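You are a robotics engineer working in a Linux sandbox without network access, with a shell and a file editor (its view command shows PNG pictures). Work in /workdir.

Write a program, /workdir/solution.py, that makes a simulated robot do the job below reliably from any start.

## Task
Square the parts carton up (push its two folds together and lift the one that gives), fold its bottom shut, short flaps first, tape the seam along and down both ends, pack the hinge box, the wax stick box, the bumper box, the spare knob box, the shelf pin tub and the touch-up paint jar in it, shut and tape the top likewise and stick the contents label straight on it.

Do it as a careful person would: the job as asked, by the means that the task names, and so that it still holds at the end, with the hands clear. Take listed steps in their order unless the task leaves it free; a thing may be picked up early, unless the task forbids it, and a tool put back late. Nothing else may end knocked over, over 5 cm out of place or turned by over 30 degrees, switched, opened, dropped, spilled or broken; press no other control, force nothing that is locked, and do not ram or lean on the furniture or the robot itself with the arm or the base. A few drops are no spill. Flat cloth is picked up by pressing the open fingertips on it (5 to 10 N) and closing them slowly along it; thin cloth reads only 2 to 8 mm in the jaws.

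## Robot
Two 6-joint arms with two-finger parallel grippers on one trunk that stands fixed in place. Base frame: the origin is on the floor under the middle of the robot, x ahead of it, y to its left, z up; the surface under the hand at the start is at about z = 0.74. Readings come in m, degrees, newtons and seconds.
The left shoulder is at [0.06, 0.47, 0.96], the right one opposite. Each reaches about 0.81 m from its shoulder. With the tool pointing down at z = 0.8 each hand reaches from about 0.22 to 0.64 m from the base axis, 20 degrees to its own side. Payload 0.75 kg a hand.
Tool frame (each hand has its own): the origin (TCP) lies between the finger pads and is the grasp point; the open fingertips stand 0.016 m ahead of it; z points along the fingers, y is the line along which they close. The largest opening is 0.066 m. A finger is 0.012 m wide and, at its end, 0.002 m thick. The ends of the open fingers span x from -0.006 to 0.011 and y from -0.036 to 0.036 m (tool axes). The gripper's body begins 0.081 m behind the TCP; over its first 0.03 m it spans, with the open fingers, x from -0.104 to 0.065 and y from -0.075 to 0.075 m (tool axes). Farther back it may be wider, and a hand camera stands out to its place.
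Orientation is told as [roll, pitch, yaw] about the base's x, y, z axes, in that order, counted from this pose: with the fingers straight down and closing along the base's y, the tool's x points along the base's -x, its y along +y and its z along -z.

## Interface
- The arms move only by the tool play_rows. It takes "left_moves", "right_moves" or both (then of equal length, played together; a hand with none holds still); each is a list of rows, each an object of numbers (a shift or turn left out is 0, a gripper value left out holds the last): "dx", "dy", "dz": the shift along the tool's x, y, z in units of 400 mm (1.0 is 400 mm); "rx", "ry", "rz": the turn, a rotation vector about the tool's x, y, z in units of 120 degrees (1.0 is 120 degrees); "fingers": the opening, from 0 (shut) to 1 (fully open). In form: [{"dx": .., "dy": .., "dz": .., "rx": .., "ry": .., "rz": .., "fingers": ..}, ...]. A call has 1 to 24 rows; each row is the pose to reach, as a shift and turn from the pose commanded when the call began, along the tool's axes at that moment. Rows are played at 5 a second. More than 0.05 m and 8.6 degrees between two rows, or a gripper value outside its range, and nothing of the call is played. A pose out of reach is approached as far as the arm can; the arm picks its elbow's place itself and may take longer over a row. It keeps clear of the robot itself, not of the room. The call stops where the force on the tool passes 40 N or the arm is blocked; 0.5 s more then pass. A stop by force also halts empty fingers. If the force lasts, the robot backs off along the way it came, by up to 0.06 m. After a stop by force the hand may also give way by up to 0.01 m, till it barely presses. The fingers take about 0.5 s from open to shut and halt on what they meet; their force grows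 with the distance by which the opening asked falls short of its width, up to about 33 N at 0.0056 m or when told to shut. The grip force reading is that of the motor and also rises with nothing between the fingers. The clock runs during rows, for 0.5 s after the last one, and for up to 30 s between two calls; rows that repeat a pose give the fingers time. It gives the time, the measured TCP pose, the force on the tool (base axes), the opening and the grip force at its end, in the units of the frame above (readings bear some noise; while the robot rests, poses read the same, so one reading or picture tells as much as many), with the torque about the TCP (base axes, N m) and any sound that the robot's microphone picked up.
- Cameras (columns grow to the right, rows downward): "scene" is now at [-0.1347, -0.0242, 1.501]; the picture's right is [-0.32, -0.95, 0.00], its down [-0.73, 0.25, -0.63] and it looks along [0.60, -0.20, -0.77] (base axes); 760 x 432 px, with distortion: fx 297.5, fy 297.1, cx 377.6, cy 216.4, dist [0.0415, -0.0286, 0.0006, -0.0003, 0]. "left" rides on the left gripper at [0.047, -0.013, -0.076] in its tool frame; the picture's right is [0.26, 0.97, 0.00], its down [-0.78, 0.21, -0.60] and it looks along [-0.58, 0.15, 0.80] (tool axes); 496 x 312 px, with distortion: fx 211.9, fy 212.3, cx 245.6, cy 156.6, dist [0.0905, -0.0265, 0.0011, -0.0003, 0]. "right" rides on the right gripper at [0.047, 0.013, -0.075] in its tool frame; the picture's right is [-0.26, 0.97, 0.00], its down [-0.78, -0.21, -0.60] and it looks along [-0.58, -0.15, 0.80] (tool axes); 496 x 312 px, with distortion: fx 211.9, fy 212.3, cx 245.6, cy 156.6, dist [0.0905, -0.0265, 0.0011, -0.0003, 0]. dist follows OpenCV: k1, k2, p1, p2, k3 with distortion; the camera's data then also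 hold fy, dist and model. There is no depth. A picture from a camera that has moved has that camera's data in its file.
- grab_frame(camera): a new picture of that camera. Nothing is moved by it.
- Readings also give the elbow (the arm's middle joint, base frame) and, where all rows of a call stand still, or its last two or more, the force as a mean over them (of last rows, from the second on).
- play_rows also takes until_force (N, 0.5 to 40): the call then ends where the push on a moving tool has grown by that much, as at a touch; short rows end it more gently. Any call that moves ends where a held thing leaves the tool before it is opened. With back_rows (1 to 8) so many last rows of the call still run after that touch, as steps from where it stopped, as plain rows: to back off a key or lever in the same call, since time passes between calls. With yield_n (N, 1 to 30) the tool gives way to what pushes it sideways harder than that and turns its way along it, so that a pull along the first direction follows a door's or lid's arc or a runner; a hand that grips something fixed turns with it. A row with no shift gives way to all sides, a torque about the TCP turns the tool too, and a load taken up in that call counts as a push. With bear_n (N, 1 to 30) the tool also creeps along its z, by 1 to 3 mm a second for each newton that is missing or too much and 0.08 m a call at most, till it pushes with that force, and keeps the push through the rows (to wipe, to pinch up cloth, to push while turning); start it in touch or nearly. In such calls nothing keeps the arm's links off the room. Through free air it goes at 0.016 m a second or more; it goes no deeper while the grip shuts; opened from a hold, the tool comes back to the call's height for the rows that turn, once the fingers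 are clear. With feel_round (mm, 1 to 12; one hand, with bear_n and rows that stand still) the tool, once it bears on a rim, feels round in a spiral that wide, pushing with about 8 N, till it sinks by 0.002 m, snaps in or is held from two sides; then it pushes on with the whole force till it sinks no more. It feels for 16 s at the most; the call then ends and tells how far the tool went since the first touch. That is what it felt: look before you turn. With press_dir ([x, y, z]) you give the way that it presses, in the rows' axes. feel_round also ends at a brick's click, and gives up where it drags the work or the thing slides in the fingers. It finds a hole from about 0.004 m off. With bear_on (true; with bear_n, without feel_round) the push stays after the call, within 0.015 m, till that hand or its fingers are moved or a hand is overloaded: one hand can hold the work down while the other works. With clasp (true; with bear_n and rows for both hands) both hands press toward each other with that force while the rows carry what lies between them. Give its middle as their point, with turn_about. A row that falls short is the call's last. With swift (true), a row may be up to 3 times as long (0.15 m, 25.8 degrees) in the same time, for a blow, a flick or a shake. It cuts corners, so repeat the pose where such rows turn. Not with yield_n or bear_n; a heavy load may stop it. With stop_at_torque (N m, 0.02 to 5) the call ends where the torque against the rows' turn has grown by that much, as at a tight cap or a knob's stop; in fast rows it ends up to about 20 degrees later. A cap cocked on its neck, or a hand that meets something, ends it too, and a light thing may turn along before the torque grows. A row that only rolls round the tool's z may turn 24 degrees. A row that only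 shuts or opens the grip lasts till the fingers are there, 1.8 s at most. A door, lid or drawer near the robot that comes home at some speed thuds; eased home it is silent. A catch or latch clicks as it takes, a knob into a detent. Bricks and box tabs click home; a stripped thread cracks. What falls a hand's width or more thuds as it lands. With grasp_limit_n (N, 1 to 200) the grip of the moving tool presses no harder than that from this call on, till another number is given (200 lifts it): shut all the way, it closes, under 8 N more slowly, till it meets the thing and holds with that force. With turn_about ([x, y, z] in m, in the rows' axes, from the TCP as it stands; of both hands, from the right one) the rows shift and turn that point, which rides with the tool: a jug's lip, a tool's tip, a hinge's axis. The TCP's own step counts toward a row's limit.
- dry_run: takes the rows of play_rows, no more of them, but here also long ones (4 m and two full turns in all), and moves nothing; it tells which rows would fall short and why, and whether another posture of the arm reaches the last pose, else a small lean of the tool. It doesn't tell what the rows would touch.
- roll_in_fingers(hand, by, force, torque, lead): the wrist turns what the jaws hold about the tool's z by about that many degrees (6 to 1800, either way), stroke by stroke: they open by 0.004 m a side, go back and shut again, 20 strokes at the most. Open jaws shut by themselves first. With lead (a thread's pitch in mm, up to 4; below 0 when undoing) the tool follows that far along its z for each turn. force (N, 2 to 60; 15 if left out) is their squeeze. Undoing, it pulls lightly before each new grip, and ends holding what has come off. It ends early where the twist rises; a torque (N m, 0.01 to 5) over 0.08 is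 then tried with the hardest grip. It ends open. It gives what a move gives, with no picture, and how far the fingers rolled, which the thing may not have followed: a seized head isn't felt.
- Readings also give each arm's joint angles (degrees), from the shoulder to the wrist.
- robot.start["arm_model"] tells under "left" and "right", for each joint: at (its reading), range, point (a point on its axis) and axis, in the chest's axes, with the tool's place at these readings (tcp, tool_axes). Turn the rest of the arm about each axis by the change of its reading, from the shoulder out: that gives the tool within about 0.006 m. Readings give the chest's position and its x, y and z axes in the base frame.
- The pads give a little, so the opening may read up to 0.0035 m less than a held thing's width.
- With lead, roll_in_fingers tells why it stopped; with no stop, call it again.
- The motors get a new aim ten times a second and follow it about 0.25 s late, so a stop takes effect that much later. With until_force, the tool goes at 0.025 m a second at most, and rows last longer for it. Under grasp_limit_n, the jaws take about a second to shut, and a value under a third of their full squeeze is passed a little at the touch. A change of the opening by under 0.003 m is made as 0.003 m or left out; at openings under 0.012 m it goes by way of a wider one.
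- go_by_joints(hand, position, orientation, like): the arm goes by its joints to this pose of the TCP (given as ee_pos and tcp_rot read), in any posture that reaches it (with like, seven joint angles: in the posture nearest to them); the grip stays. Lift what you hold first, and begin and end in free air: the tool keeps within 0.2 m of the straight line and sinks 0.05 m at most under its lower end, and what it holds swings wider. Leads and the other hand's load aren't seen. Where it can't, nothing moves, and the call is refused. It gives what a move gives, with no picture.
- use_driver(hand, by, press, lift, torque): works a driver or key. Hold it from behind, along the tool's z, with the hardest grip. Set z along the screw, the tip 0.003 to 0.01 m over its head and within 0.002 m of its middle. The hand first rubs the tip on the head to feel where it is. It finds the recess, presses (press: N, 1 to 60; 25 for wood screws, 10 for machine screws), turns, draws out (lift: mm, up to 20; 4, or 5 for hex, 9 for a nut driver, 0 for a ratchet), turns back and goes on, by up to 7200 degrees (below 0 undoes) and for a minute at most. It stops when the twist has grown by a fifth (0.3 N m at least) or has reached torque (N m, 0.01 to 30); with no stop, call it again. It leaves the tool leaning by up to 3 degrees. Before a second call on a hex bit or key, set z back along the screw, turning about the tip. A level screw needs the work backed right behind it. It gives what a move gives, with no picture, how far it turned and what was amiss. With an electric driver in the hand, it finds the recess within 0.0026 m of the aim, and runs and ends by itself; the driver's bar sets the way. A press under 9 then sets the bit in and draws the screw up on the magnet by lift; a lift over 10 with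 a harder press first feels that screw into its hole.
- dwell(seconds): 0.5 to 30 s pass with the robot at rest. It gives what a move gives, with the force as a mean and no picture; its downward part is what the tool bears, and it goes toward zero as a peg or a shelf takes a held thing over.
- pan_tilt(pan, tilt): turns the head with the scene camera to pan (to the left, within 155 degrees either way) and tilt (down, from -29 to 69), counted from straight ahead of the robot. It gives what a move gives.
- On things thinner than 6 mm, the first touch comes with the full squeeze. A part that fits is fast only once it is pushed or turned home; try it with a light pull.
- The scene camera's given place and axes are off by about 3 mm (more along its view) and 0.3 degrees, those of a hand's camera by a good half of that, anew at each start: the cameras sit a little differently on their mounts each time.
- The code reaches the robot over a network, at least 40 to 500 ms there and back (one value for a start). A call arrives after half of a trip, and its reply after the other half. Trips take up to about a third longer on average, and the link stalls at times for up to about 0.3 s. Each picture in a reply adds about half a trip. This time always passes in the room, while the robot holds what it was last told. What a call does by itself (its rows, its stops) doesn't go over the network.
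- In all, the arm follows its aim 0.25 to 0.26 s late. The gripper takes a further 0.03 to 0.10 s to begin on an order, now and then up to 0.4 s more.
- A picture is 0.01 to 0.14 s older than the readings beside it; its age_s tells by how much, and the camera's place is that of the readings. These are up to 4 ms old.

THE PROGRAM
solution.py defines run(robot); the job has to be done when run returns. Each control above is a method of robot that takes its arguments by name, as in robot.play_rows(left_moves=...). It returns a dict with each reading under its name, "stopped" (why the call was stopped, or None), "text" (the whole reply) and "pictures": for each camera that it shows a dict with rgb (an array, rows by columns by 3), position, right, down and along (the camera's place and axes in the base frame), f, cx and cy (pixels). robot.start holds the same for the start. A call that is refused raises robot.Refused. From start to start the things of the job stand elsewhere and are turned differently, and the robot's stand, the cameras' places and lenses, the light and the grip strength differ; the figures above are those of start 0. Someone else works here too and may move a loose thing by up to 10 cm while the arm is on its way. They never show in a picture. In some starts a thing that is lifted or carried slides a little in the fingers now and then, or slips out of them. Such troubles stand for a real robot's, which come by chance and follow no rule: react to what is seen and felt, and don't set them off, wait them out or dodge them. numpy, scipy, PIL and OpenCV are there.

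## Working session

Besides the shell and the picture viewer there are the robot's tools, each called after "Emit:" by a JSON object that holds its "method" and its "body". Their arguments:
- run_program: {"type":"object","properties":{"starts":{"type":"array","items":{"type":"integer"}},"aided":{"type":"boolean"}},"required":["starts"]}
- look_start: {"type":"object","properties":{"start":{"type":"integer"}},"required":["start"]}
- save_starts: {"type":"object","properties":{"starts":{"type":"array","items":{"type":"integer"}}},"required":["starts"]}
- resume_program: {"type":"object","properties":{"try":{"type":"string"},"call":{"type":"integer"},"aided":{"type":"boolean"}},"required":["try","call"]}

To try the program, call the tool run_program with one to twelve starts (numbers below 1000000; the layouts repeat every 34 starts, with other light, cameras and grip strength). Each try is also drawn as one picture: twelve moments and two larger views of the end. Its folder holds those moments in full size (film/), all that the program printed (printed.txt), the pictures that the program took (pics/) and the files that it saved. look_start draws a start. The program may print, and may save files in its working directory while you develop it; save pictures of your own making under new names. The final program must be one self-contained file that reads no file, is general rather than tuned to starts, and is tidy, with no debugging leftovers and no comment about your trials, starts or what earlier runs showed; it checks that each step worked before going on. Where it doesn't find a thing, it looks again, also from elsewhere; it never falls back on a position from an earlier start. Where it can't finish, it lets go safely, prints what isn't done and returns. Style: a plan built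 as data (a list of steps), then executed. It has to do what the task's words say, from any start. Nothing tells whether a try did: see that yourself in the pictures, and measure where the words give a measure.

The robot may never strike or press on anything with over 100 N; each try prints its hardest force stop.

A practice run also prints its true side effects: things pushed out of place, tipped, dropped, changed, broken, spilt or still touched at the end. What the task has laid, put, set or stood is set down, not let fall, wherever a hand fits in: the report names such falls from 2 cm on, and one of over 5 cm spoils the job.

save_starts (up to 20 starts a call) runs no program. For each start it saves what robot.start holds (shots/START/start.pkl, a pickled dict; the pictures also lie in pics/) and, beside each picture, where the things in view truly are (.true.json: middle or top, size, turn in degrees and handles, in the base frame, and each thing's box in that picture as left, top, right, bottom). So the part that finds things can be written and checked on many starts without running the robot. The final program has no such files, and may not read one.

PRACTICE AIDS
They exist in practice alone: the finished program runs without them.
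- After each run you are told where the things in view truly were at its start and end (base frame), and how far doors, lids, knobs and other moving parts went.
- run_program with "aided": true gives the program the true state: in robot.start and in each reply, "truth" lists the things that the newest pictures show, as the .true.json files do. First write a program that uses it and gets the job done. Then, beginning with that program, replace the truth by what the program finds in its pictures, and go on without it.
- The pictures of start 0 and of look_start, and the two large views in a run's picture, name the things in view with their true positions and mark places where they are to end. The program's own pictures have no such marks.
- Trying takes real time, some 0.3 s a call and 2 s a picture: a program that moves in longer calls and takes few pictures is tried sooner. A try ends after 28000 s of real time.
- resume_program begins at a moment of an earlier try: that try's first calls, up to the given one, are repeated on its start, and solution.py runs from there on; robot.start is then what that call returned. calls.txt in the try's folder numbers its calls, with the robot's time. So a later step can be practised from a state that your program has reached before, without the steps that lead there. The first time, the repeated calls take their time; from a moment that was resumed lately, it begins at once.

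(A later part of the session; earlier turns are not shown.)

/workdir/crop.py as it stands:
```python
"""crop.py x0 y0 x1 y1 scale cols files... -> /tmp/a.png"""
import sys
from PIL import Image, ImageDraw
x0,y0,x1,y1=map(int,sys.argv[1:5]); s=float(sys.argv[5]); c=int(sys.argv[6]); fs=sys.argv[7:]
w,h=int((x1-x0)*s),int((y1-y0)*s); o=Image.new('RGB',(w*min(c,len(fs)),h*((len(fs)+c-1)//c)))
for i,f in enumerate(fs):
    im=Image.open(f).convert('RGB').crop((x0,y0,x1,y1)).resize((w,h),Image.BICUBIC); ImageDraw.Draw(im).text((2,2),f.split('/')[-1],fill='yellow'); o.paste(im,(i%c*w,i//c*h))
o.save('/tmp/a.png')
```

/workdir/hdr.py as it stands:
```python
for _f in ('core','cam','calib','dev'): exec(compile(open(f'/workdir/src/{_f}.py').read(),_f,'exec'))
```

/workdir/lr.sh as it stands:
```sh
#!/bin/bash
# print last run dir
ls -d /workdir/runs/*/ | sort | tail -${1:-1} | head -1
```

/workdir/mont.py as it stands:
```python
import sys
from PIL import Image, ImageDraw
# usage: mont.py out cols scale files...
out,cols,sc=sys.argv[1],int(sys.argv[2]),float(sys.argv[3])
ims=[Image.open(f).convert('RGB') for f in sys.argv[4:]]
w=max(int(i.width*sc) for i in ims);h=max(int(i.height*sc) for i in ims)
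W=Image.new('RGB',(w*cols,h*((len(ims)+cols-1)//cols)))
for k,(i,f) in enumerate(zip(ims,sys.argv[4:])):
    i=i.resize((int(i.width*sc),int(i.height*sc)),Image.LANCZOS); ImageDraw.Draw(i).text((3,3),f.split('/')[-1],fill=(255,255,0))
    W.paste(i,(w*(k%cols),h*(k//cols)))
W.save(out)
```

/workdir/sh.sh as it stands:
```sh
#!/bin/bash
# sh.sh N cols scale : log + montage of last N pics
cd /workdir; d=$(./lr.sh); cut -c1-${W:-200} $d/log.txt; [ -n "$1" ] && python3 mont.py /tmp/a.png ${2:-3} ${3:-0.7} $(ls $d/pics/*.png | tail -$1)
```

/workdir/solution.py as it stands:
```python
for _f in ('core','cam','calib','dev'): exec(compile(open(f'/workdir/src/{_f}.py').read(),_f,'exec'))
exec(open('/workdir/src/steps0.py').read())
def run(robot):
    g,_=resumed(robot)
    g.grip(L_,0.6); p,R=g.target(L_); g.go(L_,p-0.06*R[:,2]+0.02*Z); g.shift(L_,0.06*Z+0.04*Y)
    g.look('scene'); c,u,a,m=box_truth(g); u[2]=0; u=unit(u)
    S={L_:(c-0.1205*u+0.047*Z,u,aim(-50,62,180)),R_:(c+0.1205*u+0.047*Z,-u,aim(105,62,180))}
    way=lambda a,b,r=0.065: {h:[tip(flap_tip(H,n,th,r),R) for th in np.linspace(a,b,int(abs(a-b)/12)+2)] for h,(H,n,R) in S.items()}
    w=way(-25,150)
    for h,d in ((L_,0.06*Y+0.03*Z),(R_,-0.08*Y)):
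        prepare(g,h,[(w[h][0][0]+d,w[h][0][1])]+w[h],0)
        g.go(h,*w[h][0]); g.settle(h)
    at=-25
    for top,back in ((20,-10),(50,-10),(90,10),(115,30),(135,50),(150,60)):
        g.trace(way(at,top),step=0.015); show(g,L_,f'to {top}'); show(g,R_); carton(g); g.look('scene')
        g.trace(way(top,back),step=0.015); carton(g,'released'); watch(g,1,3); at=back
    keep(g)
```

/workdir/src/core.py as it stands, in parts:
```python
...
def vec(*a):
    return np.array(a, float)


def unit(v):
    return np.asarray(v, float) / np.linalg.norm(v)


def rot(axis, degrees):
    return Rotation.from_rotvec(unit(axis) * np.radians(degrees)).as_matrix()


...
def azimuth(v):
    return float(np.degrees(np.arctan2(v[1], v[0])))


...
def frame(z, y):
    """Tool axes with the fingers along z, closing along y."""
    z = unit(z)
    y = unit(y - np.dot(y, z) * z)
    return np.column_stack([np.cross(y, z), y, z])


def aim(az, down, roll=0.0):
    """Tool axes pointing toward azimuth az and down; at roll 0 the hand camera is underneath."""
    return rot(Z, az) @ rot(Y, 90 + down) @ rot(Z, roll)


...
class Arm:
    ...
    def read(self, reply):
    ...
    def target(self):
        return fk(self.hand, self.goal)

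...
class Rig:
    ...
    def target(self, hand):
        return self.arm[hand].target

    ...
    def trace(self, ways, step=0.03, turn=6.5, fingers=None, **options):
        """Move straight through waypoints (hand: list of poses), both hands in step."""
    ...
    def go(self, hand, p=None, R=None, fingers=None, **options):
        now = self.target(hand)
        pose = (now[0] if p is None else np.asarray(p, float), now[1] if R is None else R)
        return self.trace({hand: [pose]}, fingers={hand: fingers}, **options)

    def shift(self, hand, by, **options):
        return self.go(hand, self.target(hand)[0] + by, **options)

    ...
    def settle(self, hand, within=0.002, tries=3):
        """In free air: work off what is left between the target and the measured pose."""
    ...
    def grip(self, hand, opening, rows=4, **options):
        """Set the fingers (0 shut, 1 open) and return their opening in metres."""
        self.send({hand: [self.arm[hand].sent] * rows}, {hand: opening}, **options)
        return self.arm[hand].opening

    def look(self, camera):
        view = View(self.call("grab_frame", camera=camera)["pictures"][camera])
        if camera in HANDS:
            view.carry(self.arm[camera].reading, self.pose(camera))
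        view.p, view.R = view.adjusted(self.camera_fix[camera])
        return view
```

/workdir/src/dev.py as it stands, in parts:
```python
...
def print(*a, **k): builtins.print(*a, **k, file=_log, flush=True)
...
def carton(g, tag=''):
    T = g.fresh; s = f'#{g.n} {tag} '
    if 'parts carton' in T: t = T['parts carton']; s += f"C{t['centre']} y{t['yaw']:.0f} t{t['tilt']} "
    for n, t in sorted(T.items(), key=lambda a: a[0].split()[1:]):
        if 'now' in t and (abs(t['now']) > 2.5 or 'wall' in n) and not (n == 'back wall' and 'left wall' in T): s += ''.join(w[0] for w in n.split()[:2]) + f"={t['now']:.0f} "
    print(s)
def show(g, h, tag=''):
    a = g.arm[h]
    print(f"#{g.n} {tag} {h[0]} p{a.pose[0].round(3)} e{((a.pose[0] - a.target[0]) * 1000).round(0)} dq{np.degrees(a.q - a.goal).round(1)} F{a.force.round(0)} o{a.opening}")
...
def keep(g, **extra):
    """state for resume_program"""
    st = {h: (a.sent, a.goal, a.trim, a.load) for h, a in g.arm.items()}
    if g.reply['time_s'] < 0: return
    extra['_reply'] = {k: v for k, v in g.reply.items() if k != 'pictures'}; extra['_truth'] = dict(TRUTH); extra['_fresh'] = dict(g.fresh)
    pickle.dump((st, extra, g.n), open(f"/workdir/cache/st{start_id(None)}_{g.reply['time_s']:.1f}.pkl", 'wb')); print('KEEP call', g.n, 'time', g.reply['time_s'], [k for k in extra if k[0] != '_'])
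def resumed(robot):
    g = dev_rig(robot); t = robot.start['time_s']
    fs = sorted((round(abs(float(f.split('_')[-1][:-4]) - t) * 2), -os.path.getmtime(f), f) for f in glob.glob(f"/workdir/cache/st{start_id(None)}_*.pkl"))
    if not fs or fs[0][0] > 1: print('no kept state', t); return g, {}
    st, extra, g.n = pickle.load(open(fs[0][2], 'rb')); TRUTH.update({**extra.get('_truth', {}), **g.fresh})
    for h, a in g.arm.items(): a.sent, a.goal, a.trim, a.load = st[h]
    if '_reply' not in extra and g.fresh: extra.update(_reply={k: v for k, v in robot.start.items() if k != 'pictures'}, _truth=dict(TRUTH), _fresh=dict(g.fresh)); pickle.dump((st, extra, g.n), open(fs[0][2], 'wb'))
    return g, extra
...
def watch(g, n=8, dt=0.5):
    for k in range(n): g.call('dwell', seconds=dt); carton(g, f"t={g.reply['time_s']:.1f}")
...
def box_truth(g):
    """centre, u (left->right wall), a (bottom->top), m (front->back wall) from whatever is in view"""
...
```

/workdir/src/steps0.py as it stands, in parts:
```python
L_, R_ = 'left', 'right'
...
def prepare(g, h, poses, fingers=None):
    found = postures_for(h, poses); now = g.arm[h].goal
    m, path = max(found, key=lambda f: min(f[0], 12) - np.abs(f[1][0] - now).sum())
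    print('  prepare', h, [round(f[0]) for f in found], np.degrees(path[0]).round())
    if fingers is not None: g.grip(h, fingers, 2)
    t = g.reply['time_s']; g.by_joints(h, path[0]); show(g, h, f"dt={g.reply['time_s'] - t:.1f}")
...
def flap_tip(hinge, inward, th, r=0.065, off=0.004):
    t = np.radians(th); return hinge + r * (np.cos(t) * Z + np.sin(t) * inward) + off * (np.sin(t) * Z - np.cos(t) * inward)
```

```bash
cd /workdir; ./sh.sh; python3 crop.py 230 20 530 280 1.4 3 $(ls $(./lr.sh)/pics/*scene.png | tail -6)
```

```text
   box c[ 0.403 -0.12   0.876] u[ 0.75 -0.66 -0.  ] a[ 0.  0. -1.] th80 n8 res2.3
  prepare left [11, 3] [-65.   6.  93.   9.  53. 162.]
#159 dt=3.0 l p[0.289 0.046 1.018] e[ 4. -0. -6.] dq[ 0.4  0.9 -0.2  0.2 -0.1 -0.4] F[ 4. -8.  1.] o0.0
  prepare right [38, 17] [ 8. 27. 68. 28. 88. 82.]
#163 dt=2.3 r p[ 0.516 -0.311  0.991] e[-2. -3. -3.] dq[-0.2 -0.1  0.7 -0.4  0.1 -0.3] F[-16.  -4.  -4.] o0.0
#168 to 20 l p[ 0.322 -0.046  0.999] e[-0.  1. -1.] dq[ 0.  -0.1  0.2 -0.  -0.   0.2] F[-1.  1.  0.] o0.0
#168  r p[ 0.48  -0.196  1.001] e[-1. -2.  2.] dq[-0.  -0.8  0.9 -0.2 -0.6 -0.2] F[-1. -0. -2.] o0.0
#168  C[0.338, -0.172, 0.876] y-13 t90 lb=5 rb=4 lw=54 rw=54 
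#170 released C[0.339, -0.175, 0.876] y-16 t90 lw=61 rw=61 
#171 t=290.9 C[0.339, -0.175, 0.876] y-16 t90 lw=61 rw=61 
#172 to 50 l p[ 0.343 -0.065  0.981] e[-0.  1. -1.] dq[-0.1 -0.2  0.5  0.4 -0.2 -0.3] F[ 1. -3.  1.] o0.0
#172  r p[ 0.461 -0.175  0.987] e[1. 1. 5.] dq[ 0.1 -0.4 -0.2 -0.2 -0.2  0.2] F[10.  4.  5.] o0.0
#172  C[0.332, -0.169, 0.876] y3 t90 lw=33 rw=33 
#174 released C[0.376, -0.217, 0.882] y4 t92 rw=57 lw=57 
#175 t=299.3 C[0.376, -0.217, 0.882] y4 t92 rw=57 lw=57 
#176 to 90 l p[ 0.354 -0.078  0.946] e[-2. -0.  4.] dq[-0.2 -0.5  0.   0.1  0.4 -0.1] F[-8. 14. -3.] o0.0
#176  r p[ 0.448 -0.162  0.949] e[1. 2. 8.] dq[ 0.1 -0.7 -0.3 -0.  -0.1  0.2] F[7. 3. 2.] o0.0
#176  C[0.322, -0.155, 0.876] y4 t90 lw=21 rw=21 
#178 released C[0.359, -0.205, 0.882] y5 t92 rw=49 lw=49 
#179 t=308.6 C[0.36, -0.205, 0.882] y5 t92 rw=49 lw=49 
#180 to 115 l p[ 0.358 -0.077  0.936] e[ 5. -3. 22.] dq[ 0.2 -1.6 -0.6  0.3 -0.4  0. ] F[ 1. -4. 13.] o0.0
#180  r p[ 0.448 -0.158  0.938] e[-2.  9. 24.] dq[ 0.6 -2.3 -0.5  1.2  0.4  0.2] F[ 3.  1. 18.] o0.0
#180  C[0.321, -0.148, 0.876] y2 t90 lw=19 rw=19 
#182 released C[0.363, -0.215, 0.893] y13 t100 rw=44 lw=44 
#183 t=318.1 C[0.363, -0.215, 0.893] y13 t100 rw=44 lw=44 
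#184 to 135 l p[ 0.346 -0.066  0.897] e[1. 1. 3.] dq[ 0.1 -0.2 -0.   0.2  0.2 -0.1] F[-3.  5. -1.] o0.0
#184  r p[ 0.459 -0.168  0.933] e[ 0.  6. 39.] dq[ 0.1 -4.  -0.5  1.4  0.9 -0.4] F[-3. -5. 28.] o0.0
#184  C[0.327, -0.158, 0.881] y4 t85 lw=27 rw=27 
#186 released C[0.345, -0.208, 0.892] y15 t101 rw=37 lw=37 
#187 t=327.6 C[0.345, -0.209, 0.892] y15 t101 rw=37 lw=37 
   >> 188 ['stopped in row 12 (right hand): the force on the tool passed its limit at 40 N (the readings are from after the stop); the commanded pose is now the m']
#188 to 150 l p[ 0.334 -0.059  0.881] e[ 0. -0.  0.] dq[0. 0. 0. 0. 0. 0.] F[-4.  9. -1.] o0.0
#188  r p[ 0.472 -0.174  0.931] e[-0. -0.  0.] dq[0. 0. 0. 0. 0. 0.] F[-1. -2.  3.] o0.0
#188  C[0.339, -0.15, 0.884] y-1 t82 lw=31 rw=31 
#190 released C[0.341, -0.205, 0.89] y16 t102 rw=32 lw=32 
#191 t=337.7 C[0.342, -0.206, 0.89] y17 t102 rw=32 lw=32 
KEEP call 191 time 337.7 []
```

View /tmp/a.png

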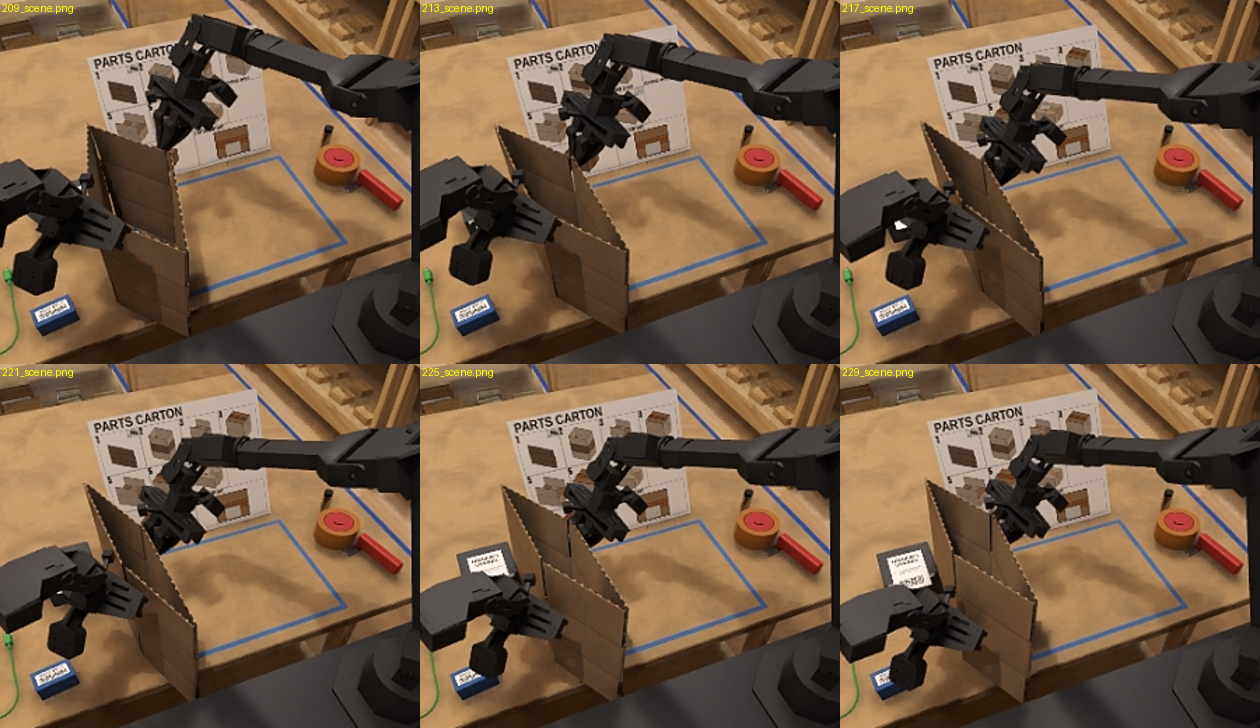

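```bash
cd /workdir
cat hdr.py - > solution.py <<'E'
exec(open('/workdir/src/steps0.py').read())
def run(robot):
    g,_=resumed(robot)
    g.look('scene'); c,u,a,m=box_truth(g); u[2]=m[2]=0; u=unit(u); m=unit(m)
    H=c+0.1205*u+0.047*Z; R=aim(112,62,180)
    side=lambda th: np.interp(th,[35,70],[0.058,0.0])*m+0.01*u*(th<0)
    way=lambda a,b,r=0.065: [tip(flap_tip(H+side(th),-u,th,r),R) for th in np.linspace(a,b,int(abs(a-b)/12)+2)]
    p0=way(-25,0)[0]
    prepare(g,R_,[(p0[0]-0.08*Y,R)]+way(-25,100),0)
    g.go(R_,*p0); g.settle(R_)
    at=-25
    for top,back in ((5,-20),(20,-10),(35,-10),(60,0),(90,20)):
        g.trace({R_:way(at,top)},step=0.015); show(g,R_,f'to {top}'); show(g,L_); carton(g); g.look('scene')
        if g.fresh.get('left wall',{'now':90})['now']<65: return
        g.trace({R_:way(top,back)},step=0.015); carton(g,'released'); watch(g,1,3); at=back
    keep(g)
E
python3 mock.py 0 262.6 2>&1 | tail -3
```

```text
  File "<string>", line 29, in prepare
  File "core", line 171, in postures_for
<run_path>.OutOfReach: the right arm cannot follow the way from [ 0.565 -0.276  0.996]
```

```bash
cd /workdir; sed -i 's/R=aim(112,62,180)/R=aim(100,58,180)/' solution.py; python3 mock.py 0 262.6 2>&1 | tail -3; grep prepare /tmp/mock/log.txt
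```

```text
mock ok
  prepare right [23, 14] [10. 37. 52. 32. 91. 90.]
```

Emit:
{"method": "resume_program", "body": {"try": "033_start0", "call": 153, "aided": true}}

```text
start 0: the program ran to its end; ended at 290 s after 17 calls; force stops 0; side effects: spares carton back bottom is still touched; spares carton right bottom is still touched; spares carton left bottom is still touched; picture: runs/038_start0/film.png
truly, at the start (base frame, m): hinge box middle [0.308, 0.049, 0.76], turned 97.0 degrees; parts carton inside top [0.425, -0.26, 0.828], turned -90.0 degrees; wax stick box middle [0.345, -0.045, 0.751], turned -89.0 degrees; bumper box middle [0.424, 0.112, 0.75], turned 159.0 degrees; spare knob box middle [0.42, -0.045, 0.76], turned -89.0 degrees; shelf pin tub middle [0.502, 0.003, 0.757], turned 146.0 degrees; touch-up paint jar middle [0.414, 0.019, 0.761], turned -159.0 degrees; contents label middle [0.59, 0.005, 0.815], turned -90.0 degrees; parts carton front bottom flap middle [0.376, -0.26, 0.742], turned to 0.0 degrees (shut 90.0, open 0.0); parts carton left bottom flap middle [0.38, -0.225, 0.749], turned to 0.0 degrees (shut 90.0, open 0.0); parts carton back bottom flap middle [0.376, -0.43, 0.752], turned to 0.0 degrees (shut 90.0, open 0.0); parts carton left wall middle [0.47, -0.225, 0.749], turned to 2.0 degrees (shut 90.0, open 0.0); parts carton back wall middle [0.47, -0.43, 0.752], turned to 178.0 degrees (shut 90.0, open 0.0); parts carton left top flap middle [0.56, -0.225, 0.749], turned to 0.0 degrees (shut 90.0, open 0.0); parts carton front top flap middle [0.564, -0.26, 0.742], turned to 0.0 degrees (shut 90.0, open 0.0); parts carton back top flap middle [0.564, -0.43, 0.752], turned to 0.0 degrees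 (shut 90.0, open 0.0)
truly, at the end (base frame, m): parts carton middle [0.312, -0.093, 0.877], turned -38.0 degrees; hinge box middle [0.361, 0.094, 0.76], turned 98.0 degrees; parts carton inside top [0.366, -0.025, 0.921], turned -38.0 degrees; wax stick box middle [0.393, 0.407, 0.751], turned 1.0 degrees; bumper box middle [0.358, 0.311, 0.75], turned -179.0 degrees; spare knob box middle [0.355, 0.499, 0.76], turned 0.0 degrees; shelf pin tub middle [0.456, 0.499, 0.757], turned -165.0 degrees; touch-up paint jar middle [0.446, 0.31, 0.761], turned -106.0 degrees; contents label middle [0.59, 0.005, 0.815], turned -90.0 degrees; parts carton right bottom flap middle [0.49, -0.146, 0.966], turned to 8.2 degrees (shut 90.0, open 0.0); parts carton back bottom flap middle [0.483, -0.056, 0.97], turned to -3.7 degrees (shut 90.0, open 0.0); parts carton right wall middle [0.491, -0.152, 0.877], turned to 48.9 degrees (shut 90.0, open 0.0); parts carton left bottom flap middle [0.302, 0.003, 0.966], turned to -2.7 degrees (shut 90.0, open 0.0); parts carton back wall middle [0.481, -0.058, 0.877], turned to 131.1 degrees (shut 90.0, open 0.0); parts carton front bottom flap middle [0.312, -0.092, 0.97], turned to 0.5 degrees (shut 90.0, open 0.0); parts carton left wall middle [0.302, 0.001, 0.876], turned to 48.9 degrees (shut 90.0, open 0.0)
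truly, parts that move: parts carton front bottom flap turns from 90 (shut) to 0 (open) degrees: 0 at the start, 0 to 0.5 on the way, 0.5 at the end; parts carton left bottom flap turns from 90 (shut) to 0 (open) degrees: 0 at the start, -2.7 to 0 on the way, -2.7 at the end; parts carton back bottom flap turns from 90 (shut) to 0 (open) degrees: 0 at the start, -3.7 to 0.4 on the way, -3.7 at the end; parts carton left wall turns from 90 (shut) to 0 (open) degrees: 2 at the start, 2 to 81 on the way, 48.9 at the end; parts carton back wall turns from 90 (shut) to 0 (open) degrees: 178 at the start, 99 to 178 on the way, 131.1 at the end; parts carton left top flap turns from 90 (shut) to 0 (open) degrees: 0 at the start, 0 to 0 on the way, 0 at the end; parts carton front top flap turns from 90 (shut) to 0 (open) degrees: 0 at the start, 0 to 0 on the way, 0 at the end; parts carton back top flap turns from 90 (shut) to 0 (open) degrees: 0 at the start, -0.3 to 0 on the way, -0.3 at the end
```

```bash
cd /workdir; ./sh.sh; python3 crop.py 230 20 530 280 1.4 3 $(ls $(./lr.sh)/pics/*scene.png | tail -6)
```

```text
   box c[ 0.406 -0.117  0.878] u[ 0.72 -0.7   0.01] a[ 0.01 -0.01 -1.  ] th81 n8 res2.0
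  prepare right [22, 14] [10. 38. 52. 32. 91. 90.]
#156 dt=2.4 r p[ 0.563 -0.279  0.993] e[-1. -3. -2.] dq[-0.1 -0.1  0.5 -0.5  0.2 -0.3] F[-21.  -4.  -4.] o0.0
#161 to 5 r p[ 0.538 -0.173  1.005] e[ 5. -7.  1.] dq[-0.6  0.2 -0.9 -0.7  0.5  0.3] F[20.  4.  5.] o0.0
#161  l p[ 0.43  -0.016  0.994] e[2. 1. 9.] dq[ 0.2 -0.6 -0.3  0.3  0.2 -0.3] F[-2.  2.  6.] o0.0026
#161  C[0.337, -0.169, 0.878] y-44 t90 rb=11 rw=81 lw=81 
#163 released C[0.337, -0.169, 0.878] y-44 t90 rw=81 lw=81 
#164 t=279.8 C[0.337, -0.169, 0.878] y-44 t90 rw=81 lw=81 
#165 to 20 r p[ 0.531 -0.171  1.003] e[ 10. -16.   2.] dq[-1.6 -0.3 -0.1 -1.  -0.   0.1] F[11. -3.  2.] o0.0
#165  l p[ 0.431 -0.014  0.993] e[4. 3. 8.] dq[ 0.4 -0.6 -0.2  0.5  0.1 -1.2] F[-0.  2.  5.] o0.0026
#165  C[0.328, -0.151, 0.877] y-42 t90 rb=12 rw=72 lw=72 
#167 released C[0.325, -0.148, 0.877] y-43 t90 rw=72 lw=72 
#168 t=287.7 C[0.324, -0.148, 0.877] y-43 t90 rw=72 lw=72 
#169 to 35 r p[ 0.519 -0.156  0.994] e[  9. -12.   0.] dq[-1.2  0.1 -0.6 -1.   0.4  0.4] F[ 5. -4. -2.] o0.0
#169  l p[ 0.435 -0.011  0.993] e[7. 5. 8.] dq[ 0.8 -0.6 -0.2  0.4  0.2 -1.8] F[2. 3. 5.] o0.0033
#169  C[0.312, -0.093, 0.877] y-38 t90 rb=8 bb=-4 lb=-3 rw=49 lw=49 
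```

View /tmp/a.png

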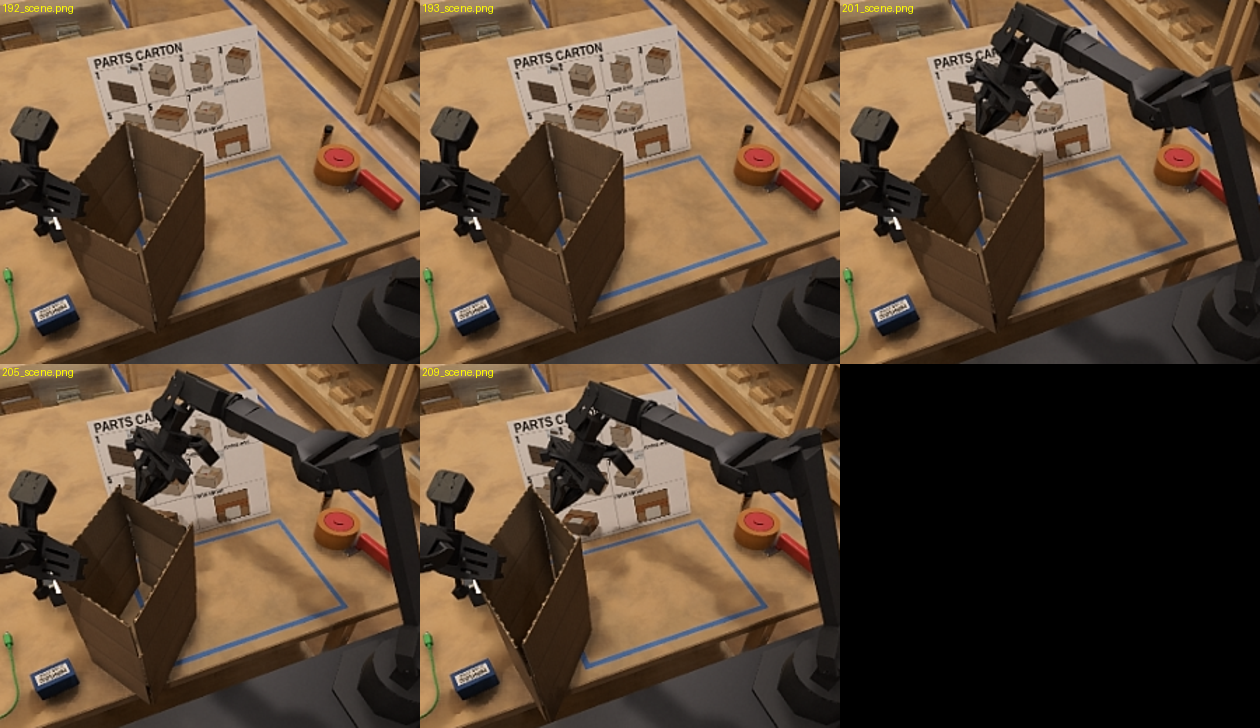

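```bash
cd /workdir
cat hdr.py - > solution.py <<'E'
exec(open('/workdir/src/steps0.py').read())
def run(robot):
    g,_=resumed(robot)
    g.look('scene'); c,u,a,m=box_truth(g); u[2]=m[2]=0; u=unit(u); m=unit(m)
    t=TRUTH['right bottom flap']; H0=vec(*t['pivot']); w0=unit(vec(*t['axis'])); w0*=np.sign(w0@m)
    corner=H0+0.085*w0; print(H0,w0,corner)
    def pinch(th,ph,back=0):
        w=rot(Z,th)@u; n=np.cross(Z,w); H=corner-0.085*w
        f=np.cos(np.radians(ph))*Z+np.sin(np.radians(ph))*n
        z=unit(-f+0.5*w); R=frame(z,np.cross(f,w))
        if R[:,0]@w>0: R=frame(z,-np.cross(f,w))
        return H+0.066*f-0.02*w-back*z,R
    th=azimuth(w0)-azimuth(u); print(th)
    prepare(g,R_,[pinch(th,0,0.07),pinch(th,0),pinch(90,0),pinch(90,20),pinch(90,45)],0.5)
    g.settle(R_); g.go(R_,*pinch(th,0),step=0.015); g.settle(R_); print(g.grip(R_,0)); carton(g)
    g.go(R_,*pinch(90,0),step=0.01); carton(g); show(g,R_); show(g,L_)
    for ph in (10,20,30,45):
        g.go(R_,*pinch(90,ph),step=0.01); carton(g,ph); show(g,R_); show(g,L_); print(g.reply['right_ft_torque'])
    g.look('scene'); g.grip(R_,1); carton(g); g.go(R_,*pinch(90,45,0.05)); carton(g); watch(g,1,3); g.look('scene')
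    keep(g,corner=corner,u=u)
E
python3 mock.py 0 262.6 2>&1 | tail -3; grep prepare /tmp/mock/log.txt
```

```text
mock ok
  prepare right [38] [30.  2. 93.  4. 59. -8.]
```

Emit:
{"method": "resume_program", "body": {"try": "033_start0", "call": 153, "aided": true}}

```text
start 0: the program ran to its end; ended at 291 s after 20 calls; force stops 0; side effects: spares carton back bottom is still touched; spares carton front bottom is still touched; picture: runs/039_start0/film.png
truly, at the start (base frame, m): hinge box middle [0.308, 0.049, 0.76], turned 97.0 degrees; parts carton inside top [0.425, -0.26, 0.828], turned -90.0 degrees; wax stick box middle [0.345, -0.045, 0.751], turned -89.0 degrees; bumper box middle [0.424, 0.112, 0.75], turned 159.0 degrees; spare knob box middle [0.42, -0.045, 0.76], turned -89.0 degrees; shelf pin tub middle [0.502, 0.003, 0.757], turned 146.0 degrees; touch-up paint jar middle [0.414, 0.019, 0.761], turned -159.0 degrees; contents label middle [0.59, 0.005, 0.815], turned -90.0 degrees; parts carton front bottom flap middle [0.376, -0.26, 0.742], turned to 0.0 degrees (shut 90.0, open 0.0); parts carton left bottom flap middle [0.38, -0.225, 0.749], turned to 0.0 degrees (shut 90.0, open 0.0); parts carton back bottom flap middle [0.376, -0.43, 0.752], turned to 0.0 degrees (shut 90.0, open 0.0); parts carton left wall middle [0.47, -0.225, 0.749], turned to 2.0 degrees (shut 90.0, open 0.0); parts carton back wall middle [0.47, -0.43, 0.752], turned to 178.0 degrees (shut 90.0, open 0.0); parts carton left top flap middle [0.56, -0.225, 0.749], turned to 0.0 degrees (shut 90.0, open 0.0); parts carton front top flap middle [0.564, -0.26, 0.742], turned to 0.0 degrees (shut 90.0, open 0.0); parts carton back top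 flap middle [0.564, -0.43, 0.752], turned to 0.0 degrees (shut 90.0, open 0.0)
truly, at the end (base frame, m): parts carton middle [0.33, -0.176, 0.878], turned -46.0 degrees; hinge box middle [0.361, 0.094, 0.76], turned 98.0 degrees; parts carton inside top [0.392, -0.115, 0.923], turned -46.0 degrees; wax stick box middle [0.393, 0.407, 0.751], turned 1.0 degrees; bumper box middle [0.358, 0.311, 0.75], turned -179.0 degrees; spare knob box middle [0.355, 0.499, 0.76], turned 0.0 degrees; shelf pin tub middle [0.456, 0.499, 0.757], turned -165.0 degrees; touch-up paint jar middle [0.446, 0.31, 0.761], turned -106.0 degrees; contents label middle [0.59, 0.005, 0.815], turned -90.0 degrees; parts carton right bottom flap middle [0.476, -0.201, 0.97], turned to 16.2 degrees (shut 90.0, open 0.0); parts carton back bottom flap middle [0.469, -0.07, 0.973], turned to -0.8 degrees (shut 90.0, open 0.0); parts carton front bottom flap middle [0.323, -0.18, 0.971], turned to -10.8 degrees (shut 90.0, open 0.0); parts carton left bottom flap middle [0.314, -0.034, 0.966], turned to -1.5 degrees (shut 90.0, open 0.0); parts carton back wall middle [0.47, -0.072, 0.879], turned to 97.6 degrees (shut 90.0, open 0.0); parts carton right wall middle [0.485, -0.212, 0.882], turned to 82.4 degrees (shut 90.0, open 0.0); parts carton left wall middle [0.316, -0.036, 0.876], turned to 82.4 degrees (shut 90.0, open 0.0)
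truly, parts that move: parts carton front bottom flap turns from 90 (shut) to 0 (open) degrees: 0 at the start, -11 to 0.5 on the way, -10.8 at the end; parts carton left bottom flap turns from 90 (shut) to 0 (open) degrees: 0 at the start, -2.8 to 0 on the way, -1.5 at the end; parts carton back bottom flap turns from 90 (shut) to 0 (open) degrees: 0 at the start, -0.8 to 0.4 on the way, -0.8 at the end; parts carton left wall turns from 90 (shut) to 0 (open) degrees: 2 at the start, 2 to 89.3 on the way, 82.4 at the end; parts carton back wall turns from 90 (shut) to 0 (open) degrees: 178 at the start, 90.7 to 178 on the way, 97.6 at the end; parts carton left top flap turns from 90 (shut) to 0 (open) degrees: 0 at the start, 0 to 0 on the way, 0 at the end; parts carton front top flap turns from 90 (shut) to 0 (open) degrees: 0 at the start, 0 to 0 on the way, 0 at the end; parts carton back top flap turns from 90 (shut) to 0 (open) degrees: 0 at the start, -0.3 to 0 on the way, -0.3 at the end
```

```bash
cd /workdir; ./sh.sh; python3 crop.py 180 20 530 280 1.6 3 $(ls $(./lr.sh)/pics/*scene.png | tail -2)
```

```text
   box c[ 0.406 -0.117  0.878] u[ 0.72 -0.7   0.01] a[ 0.01 -0.01 -1.  ] th81 n8 res2.0
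[ 0.493 -0.202  0.926] [ 0.8  0.6 -0. ] [ 0.561 -0.151  0.926]
80.96694016512413
  prepare right [38] [30.  2. 93.  4. 59. -8.]
#156 dt=2.2 r p[ 0.45  -0.236  1.048] e[-2. -3. -7.] dq[-0.2  0.2  0.7 -0.2  0.2 -0.2] F[-9. -6. -4.] o0.0329
0.0026
#163  C[0.336, -0.169, 0.878] y-44 t90 rw=81 lw=81 
#164  C[0.353, -0.188, 0.878] y-44 t90 lb=-3 rw=89 lw=89 
#164  r p[ 0.488 -0.228  0.992] e[ 0. -2. -0.] dq[-0.2  0.1 -0.2  0.   0.5  0.2] F[ 0.  0. -0.] o0.0022
#164  l p[ 0.43  -0.016  0.994] e[2. 1. 9.] dq[ 0.1 -0.6 -0.3  0.7  0.1 -0.7] F[ 0. -1.  6.] o0.0022
#165 10 C[0.353, -0.188, 0.878] y-44 t90 rb=8 lb=-3 rw=89 lw=89 
#165  r p[ 0.482 -0.221  0.99 ] e[ 2. -3. -1.] dq[-0.4  0.2 -0.2  0.2  0.3  0.2] F[2. 1. 1.] o0.0022
#165  l p[ 0.43  -0.016  0.994] e[2. 1. 9.] dq[ 0.1 -0.6 -0.3  0.5  0.1 -0.6] F[ 0. -0.  6.] o0.0022
[0.14, 0.12, -0.07]
#166 20 C[0.353, -0.189, 0.878] y-44 t90 rb=17 lb=-3 rw=89 lw=89 
#166  r p[ 0.473 -0.215  0.988] e[ 2. -4. -0.] dq[-0.6 -0.   0.   0.4  0.1  0.1] F[7. 4. 2.] o0.0026
#166  l p[ 0.43  -0.016  0.994] e[2. 1. 9.] dq[ 0.1 -0.6 -0.3  0.4  0.1 -0.4] F[-0.  1.  5.] o0.0022
[-0.23, 0.6, -0.3]
#167 30 C[0.352, -0.189, 0.878] y-44 t90 rb=27 lb=-3 rw=89 lw=89 
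#167  r p[ 0.466 -0.207  0.984] e[ 2. -4.  1.] dq[-0.5 -0.1 -0.1  0.4  0.3  0.4] F[3. 1. 1.] o0.0026
#167  l p[ 0.43  -0.016  0.994] e[2. 1. 9.] dq[ 0.1 -0.6 -0.3  0.5  0.1 -0.4] F[-1.  2.  5.] o0.0022
[0.17, 0.31, -0.2]
#168 45 C[0.35, -0.188, 0.88] y-45 t90 rb=35 fb=-4 rw=88 lw=88 
#168  r p[ 0.457 -0.2    0.982] e[ 3. -6. 10.] dq[-0.8 -1.2 -0.3  1.1  0.4 -0.5] F[ 5. -1. 11.] o0.0037
#168  l p[ 0.429 -0.018  0.994] e[ 2. -1.  9.] dq[ 0.  -0.6 -0.3  0.6 -0.2 -0.4] F[-2.  2.  3.] o0.0026
[0.64, 2.9, 0.02]
#170  C[0.351, -0.188, 0.879] y-44 t90 rb=16 fb=-4 rw=88 lw=88 
#171  C[0.33, -0.176, 0.878] y-46 t90 rb=16 fb=-11 rw=82 lw=82 
#172 t=290.4 C[0.33, -0.176, 0.878] y-46 t90 rb=16 fb=-11 rw=82 lw=82 
KEEP call 173 time 290.4 ['corner', 'u']
```

View /tmp/a.png

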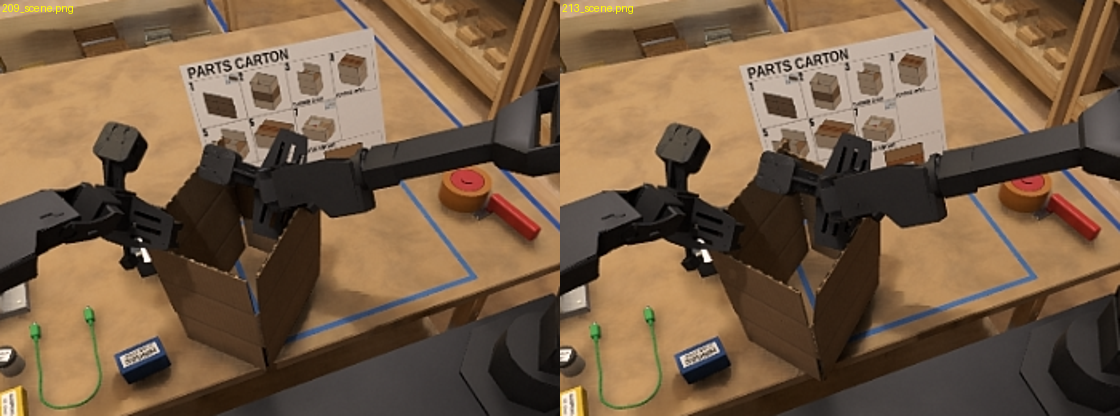

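```bash
cd /workdir; cat hdr.py - > solution.py <<'E'
exec(open('/workdir/src/steps0.py').read())
def run(robot):
    g,_=resumed(robot)
    g.look('scene'); c,u,a,m=box_truth(g); u[2]=m[2]=0; u=unit(u); m=unit(m)
    t=TRUTH['right bottom flap']; H0=vec(*t['pivot']); w0=unit(vec(*t['axis'])); w0*=np.sign(w0@m)
    corner=H0+0.085*w0
    def pinch(th,ph,back=0):
        w=rot(Z,th)@u; n=np.cross(Z,w); H=corner-0.085*w
        f=np.cos(np.radians(ph))*Z+np.sin(np.radians(ph))*n
        z=unit(-f+0.3*w); R=frame(z,np.cross(f,w))
        if R[:,0]@w>0: R=frame(z,-np.cross(f,w))
        return H+0.07*f-0.01*w-back*z,R
    th=azimuth(w0)-azimuth(u)
    prepare(g,R_,[pinch(th,0,0.05),pinch(th,0),pinch(90,0),pinch(90,20)],0.5)
    g.settle(R_); g.go(R_,*pinch(th,0),step=0.015); g.settle(R_); print(g.grip(R_,0)); carton(g)
    g.go(R_,*pinch(92,0),step=0.01); carton(g)
    g.go(R_,*pinch(91,20),step=0.01); carton(g); g.grip(R_,1); carton(g); g.go(R_,*pinch(91,10,0.05)); carton(g)
    H=corner-0.085*m; R=aim(108,60,180)
    side=lambda th: np.interp(th,[25,60],[0.05,0.0])*m
    way=lambda a,b,r=0.065: [tip(flap_tip(H+side(th),-u,th,r),R) for th in np.linspace(a,b,int(abs(a-b)/12)+2)]
    p0=way(-20,0)[0]
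    g.go(R_,g.target(R_)[0]+0.05*u-0.03*m)
    prepare(g,R_,[(p0[0]-0.06*Y,R)]+way(-20,100),0)
    g.go(R_,*p0); g.settle(R_)
    at=-20
    for top,back in ((35,-10),(60,0),(90,10),(115,30),(135,50)):
        g.trace({R_:way(at,top)},step=0.015); show(g,R_,f'to {top}'); carton(g); g.look('scene')
        if g.fresh.get('left wall',{'now':90})['now']<75: return
        g.trace({R_:way(top,back)},step=0.015); carton(g,'released'); watch(g,1,3); at=back
    keep(g)
E
python3 mock.py 0 262.6 2>&1 | tail -3; grep prepare /tmp/mock/log.txt
```

```text
mock ok
  prepare right [52] [31. 13. 77.  2. 73. -6.]
  prepare right [15, 7] [12. 41. 45. 30. 97. 87.]
```

Emit:
{"method": "resume_program", "body": {"try": "033_start0", "call": 153, "aided": true}}

```text
start 0: the program ran to its end; ended at 299 s after 23 calls; force stops 0; side effects: spares carton back bottom is still touched; spares carton right bottom is still touched; spares carton left bottom is still touched; picture: runs/040_start0/film.png
truly, at the start (base frame, m): hinge box middle [0.308, 0.049, 0.76], turned 97.0 degrees; parts carton inside top [0.425, -0.26, 0.828], turned -90.0 degrees; wax stick box middle [0.345, -0.045, 0.751], turned -89.0 degrees; bumper box middle [0.424, 0.112, 0.75], turned 159.0 degrees; spare knob box middle [0.42, -0.045, 0.76], turned -89.0 degrees; shelf pin tub middle [0.502, 0.003, 0.757], turned 146.0 degrees; touch-up paint jar middle [0.414, 0.019, 0.761], turned -159.0 degrees; contents label middle [0.59, 0.005, 0.815], turned -90.0 degrees; parts carton front bottom flap middle [0.376, -0.26, 0.742], turned to 0.0 degrees (shut 90.0, open 0.0); parts carton left bottom flap middle [0.38, -0.225, 0.749], turned to 0.0 degrees (shut 90.0, open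 0.0); parts carton back bottom flap middle [0.376, -0.43, 0.752], turned to 0.0 degrees (shut 90.0, open 0.0); parts carton left wall middle [0.47, -0.225, 0.749], turned to 2.0 degrees (shut 90.0, open 0.0); parts carton back wall middle [0.47, -0.43, 0.752], turned to 178.0 degrees (shut 90.0, open 0.0); parts carton left top flap middle [0.56, -0.225, 0.749], turned to 0.0 degrees (shut 90.0, open 0.0); parts carton front top flap middle [0.564, -0.26, 0.742], turned to 0.0 degrees (shut 90.0, open 0.0); parts carton back top flap middle [0.564, -0.43, 0.752], turned to 0.0 degrees (shut 90.0, open 0.0)
truly, at the end (base frame, m): parts carton middle [0.313, -0.13, 0.876], turned -43.0 degrees; hinge box middle [0.361, 0.094, 0.76], turned 98.0 degrees; parts carton inside top [0.373, -0.067, 0.921], turned -43.0 degrees; wax stick box middle [0.393, 0.407, 0.751], turned 1.0 degrees; bumper box middle [0.358, 0.311, 0.75], turned -179.0 degrees; spare knob box middle [0.355, 0.499, 0.76], turned 0.0 degrees; shelf pin tub middle [0.456, 0.499, 0.757], turned -165.0 degrees; touch-up paint jar middle [0.446, 0.31, 0.761], turned -106.0 degrees; contents label middle [0.59, 0.005, 0.815], turned -90.0 degrees; parts carton right bottom flap middle [0.477, -0.17, 0.965], turned to 16.5 degrees (shut 90.0, open 0.0); parts carton back bottom flap middle [0.477, -0.062, 0.97], turned to -5.3 degrees (shut 90.0, open 0.0); parts carton right wall middle [0.482, -0.182, 0.877], turned to 64.5 degrees (shut 90.0, open 0.0); parts carton left bottom flap middle [0.305, -0.012, 0.966], turned to -2.4 degrees (shut 90.0, open 0.0); parts carton back wall middle [0.474, -0.065, 0.877], turned to 115.5 degrees (shut 90.0, open 0.0); parts carton front bottom flap middle [0.313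, -0.13, 0.97], turned to 0.5 degrees (shut 90.0, open 0.0); parts carton left wall middle [0.306, -0.014, 0.876], turned to 64.5 degrees (shut 90.0, open 0.0)
truly, parts that move: parts carton front bottom flap turns from 90 (shut) to 0 (open) degrees: 0 at the start, 0 to 0.5 on the way, 0.5 at the end; parts carton left bottom flap turns from 90 (shut) to 0 (open) degrees: 0 at the start, -3.6 to 0 on the way, -2.4 at the end; parts carton back bottom flap turns from 90 (shut) to 0 (open) degrees: 0 at the start, -5.3 to 0.4 on the way, -5.3 at the end; parts carton left wall turns from 90 (shut) to 0 (open) degrees: 2 at the start, 2 to 90.9 on the way, 64.5 at the end; parts carton back wall turns from 90 (shut) to 0 (open) degrees: 178 at the start, 89.1 to 178 on the way, 115.5 at the end; parts carton left top flap turns from 90 (shut) to 0 (open) degrees: 0 at the start, 0 to 0 on the way, 0 at the end; parts carton front top flap turns from 90 (shut) to 0 (open) degrees: 0 at the start, 0 to 0 on the way, 0 at the end; parts carton back top flap turns from 90 (shut) to 0 (open) degrees: 0 at the start, -0.3 to 0 on the way, -0.3 at the end
```

```bash
cd /workdir; ./sh.sh; python3 crop.py 180 20 530 280 1.3 3 $(ls $(./lr.sh)/pics/*scene.png | tail -3)
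```

```text
   box c[ 0.406 -0.117  0.878] u[ 0.72 -0.7   0.01] a[ 0.01 -0.01 -1.  ] th81 n8 res2.0
  prepare right [52] [31. 13. 77.  2. 73. -6.]
#156 dt=2.2 r p[ 0.471 -0.219  1.039] e[-2. -3. -5.] dq[-0.  -0.   0.8 -0.2  0.2  0.1] F[-11.  -8.  -5.] o0.0329
0.0026
#161  C[0.337, -0.17, 0.878] y-44 t90 rw=81 lw=81 
#162  C[0.355, -0.191, 0.878] y-44 t90 lb=-3 rw=91 lw=91 
#163  C[0.356, -0.192, 0.877] y-44 t90 rb=18 lb=-4 rw=91 lw=91 
#164  C[0.35, -0.186, 0.877] y-44 t90 rb=5 lb=-3 rw=88 lw=88 
#165  C[0.35, -0.186, 0.877] y-44 t90 rb=5 lb=-3 lw=88 rw=88 
  prepare right [14, 6] [12. 41. 44. 30. 97. 87.]
#168 dt=2.2 r p[ 0.556 -0.262  1.006] e[-2. -0.  6.] dq[ 0.1 -0.9  0.3 -0.4 -0.  -0.2] F[-23.  -5.  -8.] o0.0
#171 to 35 r p[ 0.515 -0.18   0.993] e[ 10. -10.  -3.] dq[-1.1  0.4 -0.4 -0.8 -0.5  0.1] F[13. -1.  4.] o0.0
#171  C[0.335, -0.169, 0.877] y-44 t90 rb=21 rw=80 lw=80 
#173 released C[0.336, -0.168, 0.877] y-44 t90 rb=8 rw=80 lw=80 
#174 t=295.8 C[0.336, -0.168, 0.877] y-43 t90 rb=8 rw=80 lw=80 
#175 to 60 r p[ 0.474 -0.192  0.974] e[  9. -10.  -2.] dq[-1.1  0.4 -0.5 -1.  -0.2  0.2] F[ 5. -4.  1.] o0.0
#175  C[0.313, -0.13, 0.876] y-43 t90 rb=16 bb=-5 rw=65 lw=65 
```

View /tmp/a.png

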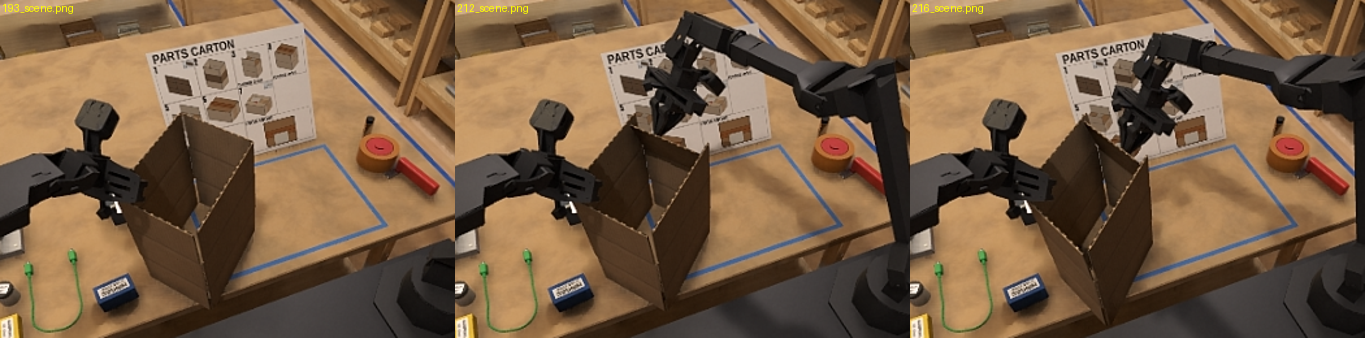

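```bash
cd /workdir
cat hdr.py - > solution.py <<'E'
exec(open('/workdir/src/steps0.py').read())
def run(robot):
    g,_=resumed(robot)
    g.look('scene'); c,u,a,m=box_truth(g); u[2]=m[2]=0; u=unit(u); m=unit(m)
    t=TRUTH['right bottom flap']; H0=vec(*t['pivot']); w0=unit(vec(*t['axis'])); w0*=np.sign(w0@m)
    corner=H0+0.085*w0
    def pinch(th,ph,back=0):
        w=rot(Z,th)@u; n=np.cross(Z,w); H=corner-0.085*w
        f=np.cos(np.radians(ph))*Z+np.sin(np.radians(ph))*n
        z=unit(-f+0.3*w); R=frame(z,np.cross(f,w))
        if R[:,0]@w>0: R=frame(z,-np.cross(f,w))
        return H+0.07*f-0.01*w-back*z,R
    th=azimuth(w0)-azimuth(u)
    prepare(g,R_,[pinch(th,0,0.05),pinch(th,0),pinch(90,0),pinch(90,20)],0.5)
    g.settle(R_); g.go(R_,*pinch(th,0),step=0.015); g.settle(R_); print(g.grip(R_,0)); carton(g)
    g.go(R_,*pinch(94,0),step=0.01); carton(g)
    g.grip(L_,0.5); p,R=g.target(L_); g.go(L_,p-0.04*R[:,2]+0.03*Z); g.shift(L_,0.04*Z+0.04*Y); carton(g)
    g.grip(R_,0.6); g.go(R_,*pinch(94,0,0.05)); carton(g); g.go(R_,g.target(R_)[0]+0.05*u-0.03*m)
    g.look('scene'); c,u,a,m=box_truth(g); u[2]=0; u=unit(u)
    S={L_:(c-0.1205*u+0.047*Z,u,aim(-48,52,180)),R_:(c+0.1205*u+0.047*Z,-u,aim(120,52,180))}
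    way=lambda a,b: {h:[tip(flap_tip(H,n,th,np.interp(th,[60,100],[0.068,0.055])),R) for th in np.linspace(a,b,int(abs(a-b)/12)+2)] for h,(H,n,R) in S.items()}
    w=way(-15,120)
    for h,d in ((L_,0.06*Y+0.03*Z),(R_,-0.08*Y)):
        prepare(g,h,[(w[h][0][0]+d,w[h][0][1])]+w[h],0)
        g.go(h,*w[h][0]); g.settle(h)
    at=-15
    for top,back in ((15,15),(30,30),(60,60),(90,40),(115,60)):
        g.trace(way(at,top),step=0.015); show(g,L_,f'to {top}'); show(g,R_); carton(g); g.look('scene')
        if g.fresh.get('left wall',{'now':90})['now']<75: return
        if back!=top: g.trace(way(top,back),step=0.015); carton(g,'released'); watch(g,1,3)
        at=back
    g.look('scene'); keep(g)
E
python3 mock.py 0 262.6 2>&1 | tail -3; grep prepare /tmp/mock/log.txt
```

```text
mock ok
  prepare right [52] [31. 13. 77.  2. 73. -6.]
  prepare left [20, 10] [-65.   2. 101.  16.  41. 155.]
  prepare right [24, 3] [  6.  34.  59.  35. 102.  69.]
```

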